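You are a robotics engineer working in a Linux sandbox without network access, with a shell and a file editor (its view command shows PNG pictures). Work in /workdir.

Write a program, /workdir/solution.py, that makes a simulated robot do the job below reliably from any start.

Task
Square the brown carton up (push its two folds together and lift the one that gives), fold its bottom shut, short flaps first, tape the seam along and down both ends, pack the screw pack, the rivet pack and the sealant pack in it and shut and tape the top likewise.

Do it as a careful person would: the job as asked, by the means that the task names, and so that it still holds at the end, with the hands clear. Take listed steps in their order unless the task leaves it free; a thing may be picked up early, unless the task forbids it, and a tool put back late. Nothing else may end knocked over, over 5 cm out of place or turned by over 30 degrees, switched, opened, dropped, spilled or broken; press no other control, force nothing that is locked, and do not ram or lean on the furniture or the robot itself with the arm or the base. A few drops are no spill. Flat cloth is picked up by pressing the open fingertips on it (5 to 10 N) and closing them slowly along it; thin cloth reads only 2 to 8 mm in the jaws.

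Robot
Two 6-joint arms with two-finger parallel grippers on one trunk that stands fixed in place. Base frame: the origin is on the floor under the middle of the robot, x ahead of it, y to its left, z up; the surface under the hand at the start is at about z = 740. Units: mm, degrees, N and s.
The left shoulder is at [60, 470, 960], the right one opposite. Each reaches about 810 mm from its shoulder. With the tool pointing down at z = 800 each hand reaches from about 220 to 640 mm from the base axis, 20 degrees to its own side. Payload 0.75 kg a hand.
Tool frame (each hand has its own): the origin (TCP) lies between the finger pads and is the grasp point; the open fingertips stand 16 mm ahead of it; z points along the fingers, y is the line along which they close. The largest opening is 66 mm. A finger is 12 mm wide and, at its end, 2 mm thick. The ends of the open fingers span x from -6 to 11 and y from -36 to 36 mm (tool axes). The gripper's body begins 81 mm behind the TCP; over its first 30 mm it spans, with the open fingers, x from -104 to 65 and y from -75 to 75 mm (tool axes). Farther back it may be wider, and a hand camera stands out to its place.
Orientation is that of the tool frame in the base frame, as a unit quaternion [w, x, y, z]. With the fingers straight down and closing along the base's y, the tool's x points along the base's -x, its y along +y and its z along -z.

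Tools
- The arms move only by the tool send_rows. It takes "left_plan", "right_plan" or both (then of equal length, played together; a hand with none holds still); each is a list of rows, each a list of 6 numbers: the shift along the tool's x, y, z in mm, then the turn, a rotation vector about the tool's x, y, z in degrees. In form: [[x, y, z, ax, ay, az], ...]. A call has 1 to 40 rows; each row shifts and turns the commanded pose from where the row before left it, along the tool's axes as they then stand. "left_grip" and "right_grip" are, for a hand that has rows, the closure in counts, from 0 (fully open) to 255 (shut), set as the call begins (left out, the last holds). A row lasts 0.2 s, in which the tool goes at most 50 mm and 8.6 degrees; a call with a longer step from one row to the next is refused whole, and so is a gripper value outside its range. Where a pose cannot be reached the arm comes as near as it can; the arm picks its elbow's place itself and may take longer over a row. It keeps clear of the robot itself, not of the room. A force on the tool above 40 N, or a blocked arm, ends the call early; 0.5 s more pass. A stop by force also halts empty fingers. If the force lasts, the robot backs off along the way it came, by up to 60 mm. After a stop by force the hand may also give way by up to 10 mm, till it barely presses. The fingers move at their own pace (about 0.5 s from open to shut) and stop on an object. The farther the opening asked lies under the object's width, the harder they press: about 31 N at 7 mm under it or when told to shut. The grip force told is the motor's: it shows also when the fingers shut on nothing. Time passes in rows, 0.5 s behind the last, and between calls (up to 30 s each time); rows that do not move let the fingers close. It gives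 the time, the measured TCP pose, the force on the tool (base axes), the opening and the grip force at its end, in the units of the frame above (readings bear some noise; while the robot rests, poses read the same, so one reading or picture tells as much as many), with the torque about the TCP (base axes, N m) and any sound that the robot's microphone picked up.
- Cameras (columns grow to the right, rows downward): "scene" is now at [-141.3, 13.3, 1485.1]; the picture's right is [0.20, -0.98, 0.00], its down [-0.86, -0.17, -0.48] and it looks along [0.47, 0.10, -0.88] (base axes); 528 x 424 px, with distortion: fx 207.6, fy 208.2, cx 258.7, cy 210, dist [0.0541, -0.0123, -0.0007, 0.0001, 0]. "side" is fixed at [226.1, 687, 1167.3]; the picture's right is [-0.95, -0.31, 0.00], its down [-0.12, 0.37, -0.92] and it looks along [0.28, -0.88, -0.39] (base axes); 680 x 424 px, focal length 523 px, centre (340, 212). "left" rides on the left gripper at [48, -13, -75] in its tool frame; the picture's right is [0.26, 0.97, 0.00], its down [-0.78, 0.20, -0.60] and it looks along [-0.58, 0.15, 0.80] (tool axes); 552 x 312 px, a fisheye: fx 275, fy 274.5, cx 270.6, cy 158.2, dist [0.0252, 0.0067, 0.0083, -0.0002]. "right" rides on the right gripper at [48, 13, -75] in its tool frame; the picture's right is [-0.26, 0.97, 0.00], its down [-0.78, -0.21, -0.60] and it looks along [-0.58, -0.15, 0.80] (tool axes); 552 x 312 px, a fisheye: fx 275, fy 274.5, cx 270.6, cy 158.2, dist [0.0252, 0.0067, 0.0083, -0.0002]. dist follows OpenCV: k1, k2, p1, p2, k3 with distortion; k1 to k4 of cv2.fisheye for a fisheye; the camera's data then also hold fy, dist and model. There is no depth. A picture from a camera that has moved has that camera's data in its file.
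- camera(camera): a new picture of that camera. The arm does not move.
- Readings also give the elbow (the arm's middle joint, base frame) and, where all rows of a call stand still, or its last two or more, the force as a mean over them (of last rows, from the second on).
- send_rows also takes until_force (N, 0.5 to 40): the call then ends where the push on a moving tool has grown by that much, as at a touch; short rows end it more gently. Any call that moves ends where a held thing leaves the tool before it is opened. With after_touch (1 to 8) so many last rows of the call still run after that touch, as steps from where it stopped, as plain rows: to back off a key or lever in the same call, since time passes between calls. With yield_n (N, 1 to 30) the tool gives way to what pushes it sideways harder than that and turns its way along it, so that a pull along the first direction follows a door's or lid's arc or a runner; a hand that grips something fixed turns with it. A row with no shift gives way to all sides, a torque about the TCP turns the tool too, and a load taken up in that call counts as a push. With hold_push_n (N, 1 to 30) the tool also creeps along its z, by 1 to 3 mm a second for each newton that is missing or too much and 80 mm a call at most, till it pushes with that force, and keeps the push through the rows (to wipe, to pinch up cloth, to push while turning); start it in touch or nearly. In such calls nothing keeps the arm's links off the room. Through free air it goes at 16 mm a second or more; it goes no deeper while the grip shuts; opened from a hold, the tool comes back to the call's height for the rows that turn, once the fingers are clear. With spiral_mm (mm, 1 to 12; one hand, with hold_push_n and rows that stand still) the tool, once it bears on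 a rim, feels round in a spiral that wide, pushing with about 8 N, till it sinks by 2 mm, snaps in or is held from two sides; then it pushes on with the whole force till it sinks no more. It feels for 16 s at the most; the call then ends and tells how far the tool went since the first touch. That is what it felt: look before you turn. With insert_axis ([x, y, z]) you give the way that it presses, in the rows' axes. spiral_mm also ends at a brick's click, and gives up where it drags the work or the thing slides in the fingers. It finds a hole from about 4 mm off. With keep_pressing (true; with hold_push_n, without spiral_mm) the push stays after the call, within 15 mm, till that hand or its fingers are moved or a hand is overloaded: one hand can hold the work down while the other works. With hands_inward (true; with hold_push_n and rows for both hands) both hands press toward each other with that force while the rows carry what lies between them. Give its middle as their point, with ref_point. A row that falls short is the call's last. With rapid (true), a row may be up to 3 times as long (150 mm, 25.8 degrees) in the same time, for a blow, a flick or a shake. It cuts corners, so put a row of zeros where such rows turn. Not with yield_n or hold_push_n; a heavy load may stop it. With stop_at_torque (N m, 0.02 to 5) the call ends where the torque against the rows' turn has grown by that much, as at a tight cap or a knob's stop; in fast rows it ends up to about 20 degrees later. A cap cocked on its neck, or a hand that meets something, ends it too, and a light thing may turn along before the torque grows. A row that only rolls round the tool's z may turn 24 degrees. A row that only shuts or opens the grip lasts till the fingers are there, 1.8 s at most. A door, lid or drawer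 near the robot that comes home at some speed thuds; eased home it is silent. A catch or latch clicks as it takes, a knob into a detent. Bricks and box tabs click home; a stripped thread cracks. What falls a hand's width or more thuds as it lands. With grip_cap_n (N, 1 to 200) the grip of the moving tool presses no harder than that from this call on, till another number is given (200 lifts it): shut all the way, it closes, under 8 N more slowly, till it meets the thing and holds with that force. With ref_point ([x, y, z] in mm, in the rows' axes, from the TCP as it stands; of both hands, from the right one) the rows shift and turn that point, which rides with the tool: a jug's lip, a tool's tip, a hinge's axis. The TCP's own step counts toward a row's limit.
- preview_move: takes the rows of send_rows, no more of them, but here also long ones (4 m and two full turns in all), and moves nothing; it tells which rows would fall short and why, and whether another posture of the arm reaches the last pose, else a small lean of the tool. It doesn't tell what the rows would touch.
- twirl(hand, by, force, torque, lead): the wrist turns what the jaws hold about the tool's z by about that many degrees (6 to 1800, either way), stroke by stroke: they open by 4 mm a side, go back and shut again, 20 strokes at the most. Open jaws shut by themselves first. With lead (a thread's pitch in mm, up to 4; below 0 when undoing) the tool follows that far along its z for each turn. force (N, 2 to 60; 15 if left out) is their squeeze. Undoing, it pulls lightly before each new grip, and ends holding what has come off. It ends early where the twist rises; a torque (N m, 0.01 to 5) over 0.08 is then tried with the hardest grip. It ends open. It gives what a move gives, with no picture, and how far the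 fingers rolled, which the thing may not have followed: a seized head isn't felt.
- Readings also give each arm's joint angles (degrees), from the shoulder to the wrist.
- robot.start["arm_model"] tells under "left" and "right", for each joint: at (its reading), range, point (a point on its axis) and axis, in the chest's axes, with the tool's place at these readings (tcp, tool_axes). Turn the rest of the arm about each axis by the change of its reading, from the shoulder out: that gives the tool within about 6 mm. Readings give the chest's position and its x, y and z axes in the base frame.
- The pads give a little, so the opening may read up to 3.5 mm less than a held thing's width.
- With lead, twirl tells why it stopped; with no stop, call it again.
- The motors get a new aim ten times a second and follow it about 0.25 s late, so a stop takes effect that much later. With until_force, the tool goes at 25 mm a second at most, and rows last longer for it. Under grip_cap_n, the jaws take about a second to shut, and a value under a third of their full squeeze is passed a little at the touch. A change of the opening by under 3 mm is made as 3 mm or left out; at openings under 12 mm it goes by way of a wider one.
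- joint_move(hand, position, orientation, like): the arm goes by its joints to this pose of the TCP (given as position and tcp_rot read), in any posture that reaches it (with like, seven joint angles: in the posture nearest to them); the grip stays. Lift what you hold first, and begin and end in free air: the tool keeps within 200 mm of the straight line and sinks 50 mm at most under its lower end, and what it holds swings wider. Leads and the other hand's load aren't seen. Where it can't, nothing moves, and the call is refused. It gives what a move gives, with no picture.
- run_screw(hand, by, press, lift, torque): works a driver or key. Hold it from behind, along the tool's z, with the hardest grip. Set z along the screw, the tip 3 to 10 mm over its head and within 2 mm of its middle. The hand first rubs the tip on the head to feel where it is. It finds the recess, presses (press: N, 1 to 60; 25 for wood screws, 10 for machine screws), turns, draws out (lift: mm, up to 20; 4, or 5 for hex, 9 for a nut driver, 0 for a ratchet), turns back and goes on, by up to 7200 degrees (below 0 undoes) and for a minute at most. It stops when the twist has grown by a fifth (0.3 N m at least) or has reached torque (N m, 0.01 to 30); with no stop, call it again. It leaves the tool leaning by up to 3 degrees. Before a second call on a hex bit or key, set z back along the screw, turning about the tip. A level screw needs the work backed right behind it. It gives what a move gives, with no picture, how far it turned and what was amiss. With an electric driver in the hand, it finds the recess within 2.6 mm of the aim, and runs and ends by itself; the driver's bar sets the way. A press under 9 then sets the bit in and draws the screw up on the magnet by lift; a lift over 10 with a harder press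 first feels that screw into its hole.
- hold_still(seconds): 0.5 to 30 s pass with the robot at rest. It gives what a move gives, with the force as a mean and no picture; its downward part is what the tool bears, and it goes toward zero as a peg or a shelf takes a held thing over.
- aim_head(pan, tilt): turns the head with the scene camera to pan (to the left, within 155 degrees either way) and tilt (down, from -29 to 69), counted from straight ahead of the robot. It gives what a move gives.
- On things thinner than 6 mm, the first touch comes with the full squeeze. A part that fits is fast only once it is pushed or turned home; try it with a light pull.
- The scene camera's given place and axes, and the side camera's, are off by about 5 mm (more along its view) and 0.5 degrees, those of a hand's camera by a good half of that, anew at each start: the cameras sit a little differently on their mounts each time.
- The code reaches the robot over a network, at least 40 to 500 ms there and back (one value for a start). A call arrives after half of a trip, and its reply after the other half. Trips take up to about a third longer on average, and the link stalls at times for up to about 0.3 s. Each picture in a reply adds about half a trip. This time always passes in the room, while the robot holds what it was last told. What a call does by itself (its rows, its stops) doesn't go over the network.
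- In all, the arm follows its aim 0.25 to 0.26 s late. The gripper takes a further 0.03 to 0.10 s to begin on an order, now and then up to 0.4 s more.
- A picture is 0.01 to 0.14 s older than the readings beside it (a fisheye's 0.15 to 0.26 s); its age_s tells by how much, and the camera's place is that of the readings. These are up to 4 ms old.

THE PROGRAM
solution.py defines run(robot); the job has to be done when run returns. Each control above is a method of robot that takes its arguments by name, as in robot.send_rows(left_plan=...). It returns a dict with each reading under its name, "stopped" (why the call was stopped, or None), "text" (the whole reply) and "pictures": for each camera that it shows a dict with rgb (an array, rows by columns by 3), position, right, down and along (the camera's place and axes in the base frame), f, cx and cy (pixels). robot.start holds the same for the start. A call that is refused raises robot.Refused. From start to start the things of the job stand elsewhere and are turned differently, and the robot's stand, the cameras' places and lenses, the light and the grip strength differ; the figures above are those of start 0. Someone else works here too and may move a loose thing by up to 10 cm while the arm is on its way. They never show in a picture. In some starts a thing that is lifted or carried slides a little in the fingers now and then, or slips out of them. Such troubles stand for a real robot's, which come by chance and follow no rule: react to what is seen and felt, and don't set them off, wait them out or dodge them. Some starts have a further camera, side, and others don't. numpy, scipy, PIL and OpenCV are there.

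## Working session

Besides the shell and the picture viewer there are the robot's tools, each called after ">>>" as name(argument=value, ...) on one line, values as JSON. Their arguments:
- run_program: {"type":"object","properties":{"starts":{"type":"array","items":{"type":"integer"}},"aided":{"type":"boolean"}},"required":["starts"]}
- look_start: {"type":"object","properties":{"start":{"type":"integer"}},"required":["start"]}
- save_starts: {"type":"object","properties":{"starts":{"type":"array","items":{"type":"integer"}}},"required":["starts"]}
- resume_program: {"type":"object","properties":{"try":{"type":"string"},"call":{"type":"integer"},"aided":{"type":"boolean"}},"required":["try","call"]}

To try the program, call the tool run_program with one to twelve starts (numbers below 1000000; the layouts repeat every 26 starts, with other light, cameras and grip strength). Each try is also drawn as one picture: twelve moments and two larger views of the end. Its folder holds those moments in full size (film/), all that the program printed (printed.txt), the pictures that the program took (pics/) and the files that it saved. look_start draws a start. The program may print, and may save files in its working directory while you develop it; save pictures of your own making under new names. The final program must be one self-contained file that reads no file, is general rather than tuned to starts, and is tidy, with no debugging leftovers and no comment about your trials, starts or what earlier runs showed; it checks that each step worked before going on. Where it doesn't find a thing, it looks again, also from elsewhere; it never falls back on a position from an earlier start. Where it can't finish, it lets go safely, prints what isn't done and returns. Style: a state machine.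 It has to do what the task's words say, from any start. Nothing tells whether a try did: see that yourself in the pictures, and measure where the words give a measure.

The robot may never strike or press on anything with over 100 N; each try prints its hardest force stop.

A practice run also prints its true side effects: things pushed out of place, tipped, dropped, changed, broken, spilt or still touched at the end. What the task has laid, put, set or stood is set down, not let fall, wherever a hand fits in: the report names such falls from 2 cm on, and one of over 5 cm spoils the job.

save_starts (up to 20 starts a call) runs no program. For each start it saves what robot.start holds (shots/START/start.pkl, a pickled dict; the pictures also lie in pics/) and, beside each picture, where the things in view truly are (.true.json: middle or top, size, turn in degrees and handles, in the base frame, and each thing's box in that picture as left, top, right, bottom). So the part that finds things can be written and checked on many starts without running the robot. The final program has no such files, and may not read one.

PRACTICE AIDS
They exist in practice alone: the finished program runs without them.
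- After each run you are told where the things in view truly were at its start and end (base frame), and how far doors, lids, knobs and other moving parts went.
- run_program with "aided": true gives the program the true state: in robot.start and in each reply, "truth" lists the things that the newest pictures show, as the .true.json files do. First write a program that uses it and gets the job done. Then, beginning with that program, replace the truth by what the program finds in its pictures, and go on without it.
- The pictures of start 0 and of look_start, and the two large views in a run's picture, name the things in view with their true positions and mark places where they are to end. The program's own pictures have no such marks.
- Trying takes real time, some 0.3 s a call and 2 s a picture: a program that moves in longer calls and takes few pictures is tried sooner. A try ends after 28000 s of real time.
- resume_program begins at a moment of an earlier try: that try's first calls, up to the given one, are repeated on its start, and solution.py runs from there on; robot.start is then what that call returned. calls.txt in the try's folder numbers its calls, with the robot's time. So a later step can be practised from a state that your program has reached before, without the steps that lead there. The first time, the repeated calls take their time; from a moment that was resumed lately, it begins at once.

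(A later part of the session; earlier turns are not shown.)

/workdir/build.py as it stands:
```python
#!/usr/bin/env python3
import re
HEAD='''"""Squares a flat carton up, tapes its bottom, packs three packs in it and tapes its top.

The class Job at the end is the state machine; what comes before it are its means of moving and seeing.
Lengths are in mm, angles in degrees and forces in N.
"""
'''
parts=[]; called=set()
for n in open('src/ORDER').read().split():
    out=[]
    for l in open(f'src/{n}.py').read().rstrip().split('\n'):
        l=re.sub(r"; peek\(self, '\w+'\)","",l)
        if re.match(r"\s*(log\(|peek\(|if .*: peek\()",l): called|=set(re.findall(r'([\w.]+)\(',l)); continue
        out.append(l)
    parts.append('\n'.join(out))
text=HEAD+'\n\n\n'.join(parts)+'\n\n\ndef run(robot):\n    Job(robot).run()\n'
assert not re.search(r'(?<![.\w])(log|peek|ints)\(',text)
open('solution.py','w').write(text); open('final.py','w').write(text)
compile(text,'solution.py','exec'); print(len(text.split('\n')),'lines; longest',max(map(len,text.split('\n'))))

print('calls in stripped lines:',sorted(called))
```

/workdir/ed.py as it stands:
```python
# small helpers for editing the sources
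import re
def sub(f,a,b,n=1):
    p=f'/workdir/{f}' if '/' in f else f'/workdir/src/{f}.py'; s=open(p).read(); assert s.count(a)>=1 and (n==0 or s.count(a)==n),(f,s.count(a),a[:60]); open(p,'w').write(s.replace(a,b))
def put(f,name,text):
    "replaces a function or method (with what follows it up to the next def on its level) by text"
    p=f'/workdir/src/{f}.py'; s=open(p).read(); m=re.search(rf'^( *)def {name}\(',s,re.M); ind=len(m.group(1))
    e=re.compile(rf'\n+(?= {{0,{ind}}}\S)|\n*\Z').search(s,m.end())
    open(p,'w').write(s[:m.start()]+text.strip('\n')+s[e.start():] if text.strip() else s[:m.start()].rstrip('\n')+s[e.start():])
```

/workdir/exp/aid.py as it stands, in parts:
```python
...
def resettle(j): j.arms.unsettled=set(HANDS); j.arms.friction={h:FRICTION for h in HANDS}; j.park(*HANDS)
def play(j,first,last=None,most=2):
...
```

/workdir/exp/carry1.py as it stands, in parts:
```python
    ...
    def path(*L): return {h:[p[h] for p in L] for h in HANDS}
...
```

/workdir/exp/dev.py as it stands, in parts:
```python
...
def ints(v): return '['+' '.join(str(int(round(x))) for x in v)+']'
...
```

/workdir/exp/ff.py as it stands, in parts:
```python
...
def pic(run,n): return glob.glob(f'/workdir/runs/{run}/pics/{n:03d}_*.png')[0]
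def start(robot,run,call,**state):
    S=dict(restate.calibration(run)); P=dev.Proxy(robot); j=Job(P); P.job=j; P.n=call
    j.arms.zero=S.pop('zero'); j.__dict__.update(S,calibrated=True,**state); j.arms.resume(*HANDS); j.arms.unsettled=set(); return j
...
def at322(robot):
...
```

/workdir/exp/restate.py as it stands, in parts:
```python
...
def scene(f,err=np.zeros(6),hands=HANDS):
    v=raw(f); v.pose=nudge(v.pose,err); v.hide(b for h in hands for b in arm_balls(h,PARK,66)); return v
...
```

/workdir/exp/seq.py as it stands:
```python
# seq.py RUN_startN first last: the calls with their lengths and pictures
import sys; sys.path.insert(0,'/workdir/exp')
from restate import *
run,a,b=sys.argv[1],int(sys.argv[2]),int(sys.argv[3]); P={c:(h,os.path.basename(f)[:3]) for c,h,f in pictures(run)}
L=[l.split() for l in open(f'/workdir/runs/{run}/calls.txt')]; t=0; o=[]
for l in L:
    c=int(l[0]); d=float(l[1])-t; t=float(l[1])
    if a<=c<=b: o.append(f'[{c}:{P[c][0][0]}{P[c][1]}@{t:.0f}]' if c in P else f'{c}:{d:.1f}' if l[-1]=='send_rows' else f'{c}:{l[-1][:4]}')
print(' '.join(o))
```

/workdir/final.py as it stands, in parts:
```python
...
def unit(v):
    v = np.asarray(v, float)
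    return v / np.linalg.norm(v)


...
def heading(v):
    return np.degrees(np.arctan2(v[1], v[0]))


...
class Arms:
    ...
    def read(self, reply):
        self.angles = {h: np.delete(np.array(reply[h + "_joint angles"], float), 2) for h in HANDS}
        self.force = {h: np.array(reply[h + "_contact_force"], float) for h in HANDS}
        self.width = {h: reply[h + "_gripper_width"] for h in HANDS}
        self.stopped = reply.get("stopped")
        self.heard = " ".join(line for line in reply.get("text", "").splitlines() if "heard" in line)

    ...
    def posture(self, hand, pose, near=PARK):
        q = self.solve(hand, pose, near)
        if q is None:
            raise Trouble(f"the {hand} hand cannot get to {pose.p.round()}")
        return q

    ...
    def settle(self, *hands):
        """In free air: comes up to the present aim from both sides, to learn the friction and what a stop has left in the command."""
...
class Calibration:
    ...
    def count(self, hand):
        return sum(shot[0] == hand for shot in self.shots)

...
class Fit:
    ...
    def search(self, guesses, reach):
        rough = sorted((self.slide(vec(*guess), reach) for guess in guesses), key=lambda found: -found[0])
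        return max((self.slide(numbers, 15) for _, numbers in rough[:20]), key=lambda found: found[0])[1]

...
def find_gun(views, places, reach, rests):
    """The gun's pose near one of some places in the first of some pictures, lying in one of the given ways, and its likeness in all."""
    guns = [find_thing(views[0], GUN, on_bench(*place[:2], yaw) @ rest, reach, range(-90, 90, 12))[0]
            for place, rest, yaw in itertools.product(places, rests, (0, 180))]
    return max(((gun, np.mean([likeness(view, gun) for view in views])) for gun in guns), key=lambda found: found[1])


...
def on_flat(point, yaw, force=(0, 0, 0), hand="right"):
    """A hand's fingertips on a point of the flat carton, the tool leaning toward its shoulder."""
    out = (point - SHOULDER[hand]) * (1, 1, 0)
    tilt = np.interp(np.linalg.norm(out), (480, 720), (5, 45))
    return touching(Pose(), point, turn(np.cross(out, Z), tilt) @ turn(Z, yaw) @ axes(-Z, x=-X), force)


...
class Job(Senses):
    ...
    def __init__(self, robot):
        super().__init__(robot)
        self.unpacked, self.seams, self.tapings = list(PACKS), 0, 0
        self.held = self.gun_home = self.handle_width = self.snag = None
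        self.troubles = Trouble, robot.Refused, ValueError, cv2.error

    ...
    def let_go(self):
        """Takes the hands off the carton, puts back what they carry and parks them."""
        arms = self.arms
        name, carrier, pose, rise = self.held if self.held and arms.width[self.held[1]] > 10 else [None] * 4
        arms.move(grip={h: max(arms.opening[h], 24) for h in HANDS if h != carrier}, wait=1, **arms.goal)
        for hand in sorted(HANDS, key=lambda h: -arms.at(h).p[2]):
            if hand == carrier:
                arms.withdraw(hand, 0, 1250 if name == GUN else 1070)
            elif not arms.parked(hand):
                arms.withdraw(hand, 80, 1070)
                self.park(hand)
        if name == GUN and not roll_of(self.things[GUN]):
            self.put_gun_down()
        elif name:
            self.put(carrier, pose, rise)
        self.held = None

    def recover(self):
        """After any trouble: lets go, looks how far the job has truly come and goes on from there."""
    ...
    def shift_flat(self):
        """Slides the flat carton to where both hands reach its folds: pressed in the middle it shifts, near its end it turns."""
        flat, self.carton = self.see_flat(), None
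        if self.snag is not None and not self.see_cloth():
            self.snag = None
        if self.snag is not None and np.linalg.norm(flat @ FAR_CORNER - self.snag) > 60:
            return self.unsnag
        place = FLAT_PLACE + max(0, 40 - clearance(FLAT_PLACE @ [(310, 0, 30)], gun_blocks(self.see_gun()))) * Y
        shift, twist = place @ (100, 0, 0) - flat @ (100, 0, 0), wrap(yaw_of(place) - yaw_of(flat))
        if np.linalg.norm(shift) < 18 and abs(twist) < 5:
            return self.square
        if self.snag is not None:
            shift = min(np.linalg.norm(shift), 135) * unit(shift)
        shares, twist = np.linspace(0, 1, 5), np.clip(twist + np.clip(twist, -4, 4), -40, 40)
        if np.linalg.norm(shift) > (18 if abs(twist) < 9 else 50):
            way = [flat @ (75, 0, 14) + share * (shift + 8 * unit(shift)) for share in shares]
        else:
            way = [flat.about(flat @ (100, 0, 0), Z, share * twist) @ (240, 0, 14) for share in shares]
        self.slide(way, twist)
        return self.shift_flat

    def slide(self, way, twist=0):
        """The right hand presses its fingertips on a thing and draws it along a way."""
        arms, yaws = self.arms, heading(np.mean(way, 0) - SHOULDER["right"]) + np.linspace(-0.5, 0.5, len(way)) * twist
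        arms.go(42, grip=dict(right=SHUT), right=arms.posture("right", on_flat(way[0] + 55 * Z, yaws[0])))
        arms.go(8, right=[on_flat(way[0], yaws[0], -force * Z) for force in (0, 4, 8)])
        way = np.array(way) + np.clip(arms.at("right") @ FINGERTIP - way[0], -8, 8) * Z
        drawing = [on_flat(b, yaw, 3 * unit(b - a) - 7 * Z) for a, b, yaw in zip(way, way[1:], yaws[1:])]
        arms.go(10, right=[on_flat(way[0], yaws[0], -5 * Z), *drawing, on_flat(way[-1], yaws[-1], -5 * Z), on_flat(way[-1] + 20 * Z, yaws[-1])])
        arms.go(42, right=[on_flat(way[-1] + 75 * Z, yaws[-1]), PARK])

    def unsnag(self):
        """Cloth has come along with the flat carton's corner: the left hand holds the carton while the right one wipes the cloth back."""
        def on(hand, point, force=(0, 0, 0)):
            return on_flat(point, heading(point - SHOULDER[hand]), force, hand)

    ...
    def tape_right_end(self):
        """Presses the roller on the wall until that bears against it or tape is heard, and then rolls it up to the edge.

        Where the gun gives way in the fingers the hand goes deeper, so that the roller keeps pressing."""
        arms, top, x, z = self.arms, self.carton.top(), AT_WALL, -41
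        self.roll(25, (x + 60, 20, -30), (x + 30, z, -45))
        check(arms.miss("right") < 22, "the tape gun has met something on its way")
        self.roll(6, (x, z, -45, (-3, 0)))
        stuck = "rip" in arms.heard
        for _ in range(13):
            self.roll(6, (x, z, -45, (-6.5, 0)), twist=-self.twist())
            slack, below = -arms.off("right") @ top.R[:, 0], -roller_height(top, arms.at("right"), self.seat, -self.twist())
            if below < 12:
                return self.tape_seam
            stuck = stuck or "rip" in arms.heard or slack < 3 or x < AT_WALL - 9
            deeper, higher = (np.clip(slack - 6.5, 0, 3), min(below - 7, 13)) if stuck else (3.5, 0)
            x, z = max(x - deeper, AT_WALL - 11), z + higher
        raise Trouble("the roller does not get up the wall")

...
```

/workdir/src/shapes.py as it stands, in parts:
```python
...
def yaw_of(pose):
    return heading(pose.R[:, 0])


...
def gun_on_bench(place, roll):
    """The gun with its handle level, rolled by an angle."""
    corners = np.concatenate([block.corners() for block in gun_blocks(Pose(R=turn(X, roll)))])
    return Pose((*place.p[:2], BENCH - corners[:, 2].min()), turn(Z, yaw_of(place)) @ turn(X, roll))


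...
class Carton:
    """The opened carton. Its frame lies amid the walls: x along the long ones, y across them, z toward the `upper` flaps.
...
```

View /workdir/v/a.png

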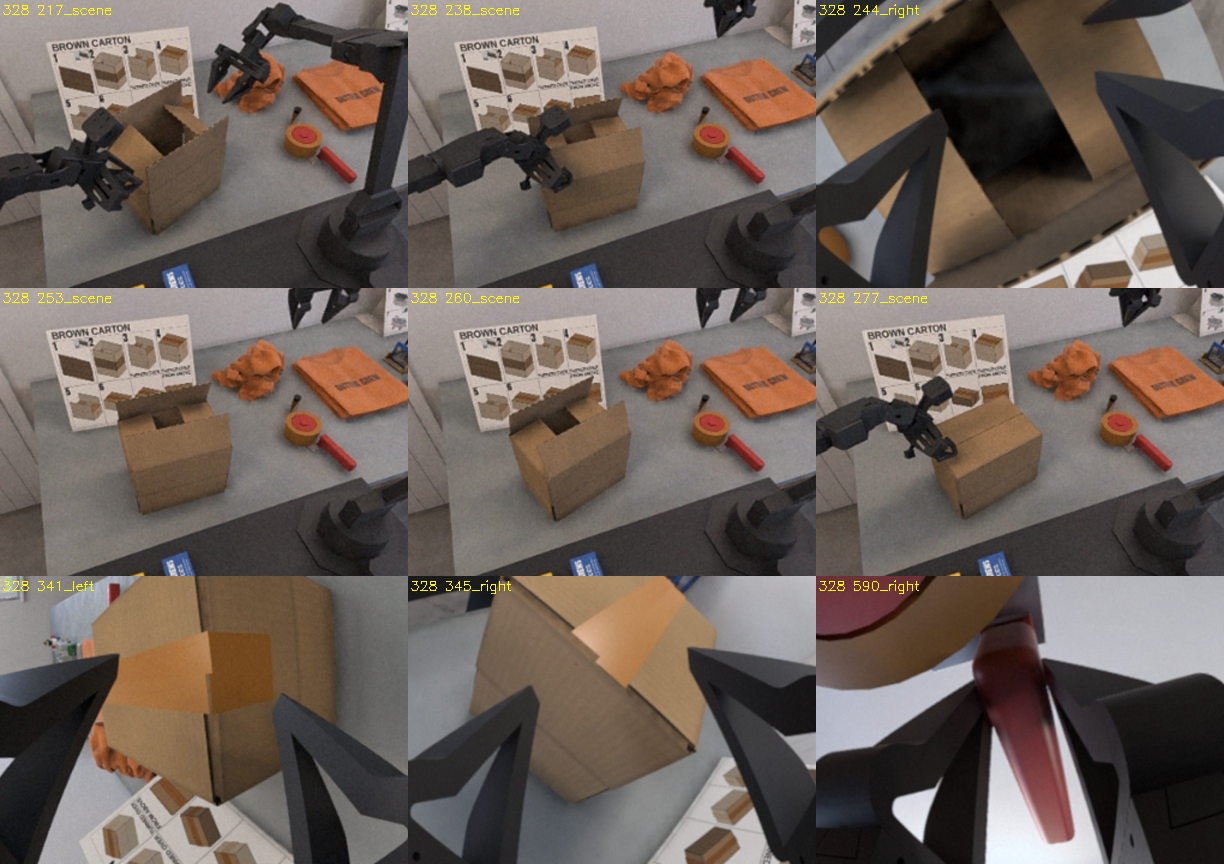

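```bash
cd /workdir && cat > /tmp/e4.py <<'EOF'
import sys; sys.path.insert(0,'/workdir')
from ed import *
sub('job','''            self.put(carrier, pose, rise)
        self.held = None
''','''            self.put(carrier, pose, rise)
        self.held = None
        arms.settle(*HANDS)
''')
sub('job','self.unpacked, self.seams, self.tapings = list(PACKS), 0, 0','self.unpacked, self.slides, self.seams, self.tapings = list(PACKS), 0, 0, 0')
put('job','slide','''
    def slide(self, way, twist=0):
        """The right hand presses its fingertips on a thing and draws it along a way; harder, if a few strokes have not been enough."""
        arms, yaws = self.arms, heading(np.mean(way, 0) - SHOULDER["right"]) + np.linspace(-0.5, 0.5, len(way)) * twist
        self.slides += 1
        press = 7 if self.slides <= 5 else 12
        arms.go(42, grip=dict(right=SHUT), right=arms.posture("right", on_flat(way[0] + 55 * Z, yaws[0])))
        arms.settle("right")
        arms.go(8, right=[on_flat(way[0], yaws[0], -force * Z) for force in (0, 4, press + 1)])
        way = np.array(way) + np.clip(arms.at("right") @ FINGERTIP - way[0], -8, 8) * Z
        drawing = [on_flat(b, yaw, 3 * unit(b - a) - press * Z) for a, b, yaw in zip(way, way[1:], yaws[1:])]
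        arms.go(10, right=[on_flat(way[0], yaws[0], -5 * Z), *drawing, on_flat(way[-1], yaws[-1], -5 * Z), on_flat(way[-1] + 20 * Z, yaws[-1])])
        arms.go(42, right=[on_flat(way[-1] + 75 * Z, yaws[-1]), PARK])
''')
sub('job','''        if np.linalg.norm(shift) < 18 and abs(twist) < 5:
            return self.square
''','''        if np.linalg.norm(shift) < 18 and abs(twist) < 5:
            self.slides = 0
            return self.square
''')
sub('job','''        Where the gun gives way in the fingers the hand goes deeper, so that the roller keeps pressing."""
        arms, top, x, z = self.arms, self.carton.top(), AT_WALL, -41
''','''        The hand goes deeper where the gun gives way in the fingers, and when the seam has to be taped anew."""
        arms, top, x, z = self.arms, self.carton.top(), AT_WALL - 2 * min(self.tapings, 3), -41
''')
EOF
python3 /tmp/e4.py; python3 exp/seq.py 136_start315 176 225; python3 - <<'EOF'
import sys,glob
sys.path.insert(0,'/workdir/exp')
import re
# how many slides do normal runs need? (3.x 2.x n 3.x pattern between two pairs of scene pictures)
for d in sorted(glob.glob('/workdir/runs/144_*')+glob.glob('/workdir/runs/136_*')+glob.glob('/workdir/runs/135_*')):
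    s=''.join({'send_rows':'m','camera':'c','hold_still':'h'}.get(l.split()[-1],'x') for l in open(d+'/calls.txt'))
    m=re.search(r'cccc+((?:mmmmcc+)+)',s[90:]); print(d[-3:],m and m[1].count('mmmm'),end='; ')
EOF
```

```text
176:4.1 177:2.4 178:1.6 179:1.2 180:1.9 181:3.3 182:7.8 183:1.5 184:1.0 185:1.9 186:2.5 187:4.1 188:4.0 [189:s222@410] [190:s223@411] 191:6.8 192:2.3 193:hold [194:r227@421] 195:1.6 196:hold [197:r230@424] 198:1.3 199:1.3 200:2.2 201:4.0 202:1.1 203:2.1 204:5.8 205:1.4 206:1.5 207:2.7 208:3.9 209:1.5 210:1.5 [211:s245@454] 212:8.9 213:hold [214:r248@464] 215:2.4 216:8.5 217:1.7 218:hold [219:r254@478] 220:1.6 221:hold [222:r257@481] 223:1.6 224:3.7 225:5.8
296 3; 297 1; 298 7; 299 3; 300 4; 301 2; 302 2; 303 4; 304 2; 305 1; 306 3; 307 3; 308 1; 309 2; 310 2; 311 2; 312 3; 313 2; 314 4; 315 3; 316 3; 317 2; 318 1; 319 1; 320 4; 321 1; 322 11; 323 1; 324 4; 325 3; 326 5; 327 2; 328 5; 329 5; 330 2; 331 1; 
```

```bash
cd /workdir && cat >> exp/ff.py <<'EOF'
def at315(robot):
    "call 210: the gun has slipped, both hands are parked"
    run='136_start315'; j=start(robot,run,210,carton=Carton(WORK_PLACE,upper=DOWN))
    gun=find_gun([restate.scene(pic(run,223),j.scene_error,('right',))],GUN_PLACES,200,GUN_RESTS[:1])[0]
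    j.things[GUN]=gun; j.gun_home=gun_on_bench(gun,0); log('home',ints([*gun.p,yaw_of(gun)])); resettle(j); return j
EOF
cat > solution.py <<'EOF'
import sys; sys.path.insert(0,'/workdir/exp')
from ff import *
def run(robot):
    if robot.start['clock']<300:
        j,arms,way,yaws=at322(robot)
        arms.go(42,right=[on_flat(way[0]+75*Z,yaws[0]),PARK]); j.slides=5; arms.unsettled={'right'}
        for k in range(6):
            if j.shift_flat()==j.square: break
    else:
        j=at315(robot); j.robot.quiet=True; play(j,'recover','shut_again',most=4)
EOF
```

```text
(no output)
```

>>> resume_program(try="144_start322", call=138)

```text
start 322: the program ran to its end; ended at 297 s after 29 calls; force stops 0; side effects: parcel screws is still touched; parcel rivets is still touched; parcel sealant is still touched; picture: runs/146_start322/film.png
truly, at the start (base frame, mm): brown carton middle [469.0, -230.0, 742.0], turned -119.0 degrees; screw pack middle [309.0, 0.0, 760.0], turned -179.0 degrees; brown carton inside top [430.0, -209.0, 828.0], turned -119.0 degrees; rivet pack middle [390.0, 85.0, 758.0], turned -95.0 degrees; sealant pack middle [537.0, 41.0, 757.0], turned -8.0 degrees; brown carton back wall middle [387.0, -379.0, 752.0], turned to 178.0 degrees (shut 90.0, open 0.0); brown carton back bottom flap middle [305.0, -334.0, 752.0], turned to 0.0 degrees (shut 90.0, open 0.0); brown carton left wall middle [486.0, -200.0, 749.0], turned to 2.0 degrees (shut 90.0, open 0.0); brown carton front bottom flap middle [386.0, -185.0, 742.0], turned to 0.0 degrees (shut 90.0, open 0.0); brown carton left bottom flap middle [407.0, -156.0, 749.0], turned to 0.0 degrees (shut 90.0, open 0.0); brown carton back top flap middle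 [469.0, -425.0, 752.0], turned to 0.0 degrees (shut 90.0, open 0.0); brown carton right bottom flap middle [291.0, -367.0, 745.0], turned to -0.0 degrees (shut 90.0, open 0.0); brown carton front top flap middle [551.0, -276.0, 742.0], turned to 0.0 degrees (shut 90.0, open 0.0); brown carton left top flap middle [564.0, -243.0, 749.0], turned to 0.0 degrees (shut 90.0, open 0.0); carton leaflet middle [760.0, -178.0, 873.0], turned -89.0 degrees; red tape gun middle [370.0, -634.0, 769.0], turned 5.0 degrees
truly, at the end (base frame, mm): brown carton middle [424.0, -120.0, 742.0], turned -79.0 degrees; screw pack middle [84.0, -88.0, 853.0], turned -90.0 degrees; brown carton inside top [380.0, -129.0, 828.0], turned -79.0 degrees; rivet pack middle [91.0, 2.0, 851.0], turned -90.0 degrees; sealant pack middle [84.0, 93.0, 850.0], turned -91.0 degrees; red tape gun middle [370.0, -634.0, 769.0], turned 5.0 degrees
truly, parts that move: brown carton back wall turns from 90 (shut) to 0 (open) degrees: 178 at the start, 178 to 178 on the way, 178 at the end; brown carton back bottom flap turns from 90 (shut) to 0 (open) degrees: 0 at the start, 0 to 0 on the way, 0 at the end; brown carton left wall turns from 90 (shut) to 0 (open) degrees: 2 at the start, 2 to 2 on the way, 2 at the end; brown carton front bottom flap turns from 90 (shut) to 0 (open) degrees: 0 at the start, 0 to 0 on the way, 0 at the end; brown carton left bottom flap turns from 90 (shut) to 0 (open) degrees: 0 at the start, 0 to 0 on the way, 0 at the end; brown carton back top flap turns from 90 (shut) to 0 (open) degrees: 0 at the start, 0 to 0 on the way, 0 at the end; brown carton right bottom flap turns from 90 (shut) to 0 (open) degrees: -0 at the start, -0 to -0 on the way, 0 at the end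; brown carton front top flap turns from 90 (shut) to 0 (open) degrees: 0 at the start, 0 to 0 on the way, 0 at the end
```

>>> resume_program(try="136_start315", call=210)

```text
start 315: the program ran to its end; ended at 658 s after 86 calls; force stops 0; side effects: parcel back bottom is still touched; parcel front bottom is still touched; parcel screws is still touched; parcel rivets is still touched; parcel sealant is still touched; picture: runs/147_start315/film.png
truly, at the start (base frame, mm): brown carton middle [489.0, -132.0, 742.0], turned -120.0 degrees; screw pack middle [387.0, 134.0, 760.0], turned -93.0 degrees; brown carton inside top [450.0, -110.0, 828.0], turned -120.0 degrees; rivet pack middle [421.0, 228.0, 758.0], turned -92.0 degrees; sealant pack middle [520.0, 119.0, 757.0], turned 143.0 degrees; brown carton front bottom flap middle [408.0, -86.0, 742.0], turned to 0.0 degrees (shut 90.0, open 0.0); brown carton back bottom flap middle [323.0, -233.0, 752.0], turned to 0.0 degrees (shut 90.0, open 0.0); brown carton left bottom flap middle [429.0, -57.0, 749.0], turned to 0.0 degrees (shut 90.0, open 0.0); brown carton right bottom flap middle [309.0, -265.0, 745.0], turned to -0.0 degrees (shut 90.0, open 0.0); brown carton back wall middle [405.0, -280.0, 752.0], turned to 178.0 degrees (shut 90.0, open 0.0); brown carton left wall middle [507.0, -102.0, 749.0], turned to 2.0 degrees (shut 90.0, open 0.0); brown carton front top flap middle [571.0, -179.0, 742.0], turned to 0.0 degrees (shut 90.0, open 0.0); brown carton left top flap middle [585.0, -147.0, 749.0], turned to 0.0 degrees (shut 90.0, open 0.0); brown carton back top flap middle [486.0, -327.0, 752.0], turned to 0.0 degrees (shut 90.0, open 0.0)
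truly, at the end (base frame, mm): brown carton middle [312.0, -190.0, 876.0], turned -73.0 degrees; screw pack middle [76.0, -89.0, 853.0], turned -90.0 degrees; brown carton inside top [395.0, -164.0, 921.0], turned -73.0 degrees; rivet pack middle [77.0, 1.0, 851.0], turned -90.0 degrees; sealant pack middle [78.0, 92.0, 850.0], turned 89.0 degrees; brown carton left bottom flap middle [372.0, -93.0, 923.0], turned to 90.0 degrees (shut 90.0, open 0.0); brown carton right bottom flap middle [420.0, -242.0, 923.0], turned to 90.0 degrees (shut 90.0, open 0.0); brown carton left wall middle [361.0, -51.0, 876.0], turned to 87.7 degrees (shut 90.0, open 0.0); brown carton back bottom flap middle [439.0, -158.0, 927.0], turned to 90.3 degrees (shut 90.0, open 0.0); brown carton right wall middle [432.0, -284.0, 876.0], turned to 87.7 degrees (shut 90.0, open 0.0); brown carton front bottom flap middle [353.0, -177.0, 927.0], turned to 90.3 degrees (shut 90.0, open 0.0); brown carton back wall middle [480.0, -145.0, 876.0], turned to 92.3 degrees (shut 90.0, open 0.0); brown carton left top flap middle [361.0, -51.0, 787.0], turned to -0.2 degrees (shut 90.0, open 0.0); brown carton back top flap middle [480.0, -145.0, 783.0], turned to -0.5 degrees (shut 90.0, open 0.0); brown carton front top flap middle [313.0, -189.0, 783.0], turned to 1.1 degrees (shut 90.0, open 0.0); red tape gun middle [457.0, -524.0, 769.0], turned 7.0 degrees
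truly, parts that move: brown carton front bottom flap turns from 90 (shut) to 0 (open) degrees: 0 at the start, -0.7 to 90.3 on the way, 90.3 at the end; brown carton back bottom flap turns from 90 (shut) to 0 (open) degrees: 0 at the start, -9.4 to 90.3 on the way, 90.3 at the end; brown carton left bottom flap turns from 90 (shut) to 0 (open) degrees: 0 at the start, 0 to 103.4 on the way, 90 at the end; brown carton right bottom flap turns from 90 (shut) to 0 (open) degrees: -0 at the start, -0 to 111.3 on the way, 90 at the end; brown carton back wall turns from 90 (shut) to 0 (open) degrees: 178 at the start, 90.3 to 178 on the way, 92.3 at the end; brown carton left wall turns from 90 (shut) to 0 (open) degrees: 2 at the start, 2 to 89.7 on the way, 87.7 at the end; brown carton front top flap turns from 90 (shut) to 0 (open) degrees: 0 at the start, -1 to 6.1 on the way, 1.1 at the end; brown carton left top flap turns from 90 (shut) to 0 (open) degrees: 0 at the start, -0.3 to 0 on the way, -0.2 at the end
```

```bash
cd /workdir; cut -c1-160 runs/146_start322/log.txt | grep -a -v 'truth@\|gun\|^#' | head -20; cut -c1-200 runs/147_start315/log.txt | grep -a -v 'truth@' | head -60
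```

```text
-- now for real
[ 29.5 105.9   0. ] 38.113103969433496
[-11.3   5.5   0. ] 30.379343883296997
[-44.1  -1.9   0. ] 9.98305336840562
[-57.4  -8.2   0. ] 1.794273661797348
[7.7 6.5 0. ] -1.5330502974513252
home [455 -525 769 8]
#211 t456 L[371 470 1174] e[-3 0 -1] a1 F[-1 0 -2] w66 R[373 -470 1175] e[-1 0 0] a0 F[2 -1 1] w24
#212 t458 L[373 468 1176] e[-1 -2 1] a0 F[-3 -1 -2] w66 R[373 -470 1176] e[-1 0 1] a0 F[-3 1 -4] w24
#213 t460 L[370 468 1178] e[-4 -2 4] a1 F[4 0 3] w66 R[370 -470 1178] e[-4 0 3] a1 F[4 0 3] w24
-- recover
      gun [281 -601 1 -90 61]
== checkpoint 220 after recover
-- retrieve_gun
      close  tap [281 -600 779 2] moved [0 1] fit 0.64 0.64 0.81 0.82 0.18 0.0
      close  tap [284 -600 779 3] moved [3 0] fit 0.67 0.67 0.79 0.79 0.28 0.0
#229 t501 R[214 -604 799] e[0 0 0] a0 F[1 0 3] w56 right hand out of reach, : row 1 (row 1: the arm would meet the robot's body; short by 12.0 mm and 0.0 degrees)
   520, in retrieve_gun 533, in roll_gun 114, in take 204, in steer
!! dev.Trouble: an arm was stopped on its way
== checkpoint 231 after retrieve_gun
-- recover
#232 t503 L[370 467 1176] e[0 0 0] a0 F[0 0 0] w66 R[213 -604 799] e[0 0 0] a0 F[1 0 3] w56 right hand out of reach, : row 1 (row 1: the arm would meet the robot's body; short by 4.0 mm and 1.0 degree
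#233 t504 R[213 -604 799] e[0 0 0] a0 F[1 0 2] w56 right hand out of reach, : row 1 (row 1: the arm would meet the robot's body; short by 4.0 mm and 1.0 degrees)
      gun [291 -604 21 -90 61]
== checkpoint 244 after recover
-- retrieve_gun
      close  tap [291 -602 779 21] moved [0 2] fit 0.6 0.6 0.8 0.8 0.17 0.0
      close  tap [294 -603 779 21] moved [2 0] fit 0.6 0.41 0.81 0.81 0.14 0.08
      gun [445 -492 180 0 66]
== checkpoint 262 after retrieve_gun
-- retrieve_gun
      gun [445 -492 -180 0 66]
      close  tap [442 -491 769 -180] moved [-3 1] fit 0.93 0.93
      close  tap [441 -492 769 -180] moved [-1 0] fit 0.84 0.82
      seat [30.4  1.1  0.5 -0.1  0.3] 0.9308199
      gun [457 -526 7 0 71]
== checkpoint 284 after retrieve_gun
-- recover
      gun [456 -526 7 0 70]
      recognise shut_aga:5479/0.97 check_se:5417/0.81
== checkpoint 288 after recover
-- shut_again
      carton [401 -163] y-71 c88 moved [0 0 0] fit 0.97
== checkpoint 296 after shut_again
```

```bash
cd /workdir && ./build.py && cp final.py final_148.py && rm -rf src_bak22 && cp -r src src_bak22 && cmp solution.py final.py && diff final_144.py final_148.py; python3 -c "import ast;ast.parse(open('solution.py').read());print('ok')"; wc solution.py
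```

```text
1871 lines; longest 169
calls in stripped lines: ['.mean', '.sum', 'arms.at', 'colours.values', 'covered', 'gain', 'getattr', 'inside', 'int', 'ints', 'log', 'map', 'peek', 'roll_of', 'roller_height', 'room', 'self.twist', 'str', 'support', 'yaw_of']
1281c1281
<         self.unpacked, self.seams, self.tapings = list(PACKS), 0, 0
---
>         self.unpacked, self.slides, self.seams, self.tapings = list(PACKS), 0, 0, 0
1318a1319
>         arms.settle(*HANDS)
1419a1421
>             self.slides = 0
1432c1434
<         """The right hand presses its fingertips on a thing and draws it along a way."""
---
>         """The right hand presses its fingertips on a thing and draws it along a way; harder, if a few strokes have not been enough."""
1433a1436,1437
>         self.slides += 1
>         press = 7 if self.slides <= 5 else 12
1435c1439,1440
<         arms.go(8, right=[on_flat(way[0], yaws[0], -force * Z) for force in (0, 4, 8)])
---
>         arms.settle("right")
>         arms.go(8, right=[on_flat(way[0], yaws[0], -force * Z) for force in (0, 4, press + 1)])
1437c1442
<         drawing = [on_flat(b, yaw, 3 * unit(b - a) - 7 * Z) for a, b, yaw in zip(way, way[1:], yaws[1:])]
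---
>         drawing = [on_flat(b, yaw, 3 * unit(b - a) - press * Z) for a, b, yaw in zip(way, way[1:], yaws[1:])]
1682,1683c1687,1688
<         Where the gun gives way in the fingers the hand goes deeper, so that the roller keeps pressing."""
<         arms, top, x, z = self.arms, self.carton.top(), AT_WALL, -41
---
>         The hand goes deeper where the gun gives way in the fingers, and when the seam has to be taped anew."""
>         arms, top, x, z = self.arms, self.carton.top(), AT_WALL - 2 * min(self.tapings, 3), -41
ok
 1870 12752 98312 solution.py
```

```bash
cd /workdir && cmp solution.py final_148.py && echo same && sed -n 1310,1322p solution.py && grep -n "def settle" -A14 solution.py
```

```text
same
                arms.withdraw(hand, 0, 1250 if name == GUN else 1070)
            elif not arms.parked(hand):
                arms.withdraw(hand, 80, 1070)
                self.park(hand)
        if name == GUN and not roll_of(self.things[GUN]):
            self.put_gun_down()
        elif name:
            self.put(carrier, pose, rise)
        self.held = None
        arms.settle(*HANDS)

    def recover(self):
        """After any trouble: lets go, looks how far the job has truly come and goes on from there."""
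356:    def settle(self, *hands):
357-        """In free air: comes up to the present aim from both sides, to learn the friction and what a stop has left in the command."""
358-        aims, errors = {h: self.goal[h] for h in hands if h in self.unsettled}, []
359-        for side in (1, -1) if aims else ():
360-            self.move(step=20, swing=4, **{h: [q + side * vec(2, -3, 3, 3, 3, 3), q] for h, q in aims.items()})
361-            errors.append({h: self.joints(h) - q for h, q in aims.items()})
362-        for h, q in aims.items():
363-            commanded = q + self.drift[h] * self.friction[h] + sag(h, q) - self.zero[h]
364-            self.command[h] = arm_points(h, commanded + (errors[0][h] + errors[1][h]) / 2)[2]
365-            self.friction[h] = np.clip(self.friction[h] + 0.35 * self.drift[h] * (errors[0][h] - errors[1][h]), 0, 2 * FRICTION)
366-            self.unsettled.discard(h)
367-
368-
369-# ---------------------------------------------------------------- cameras
370-
```

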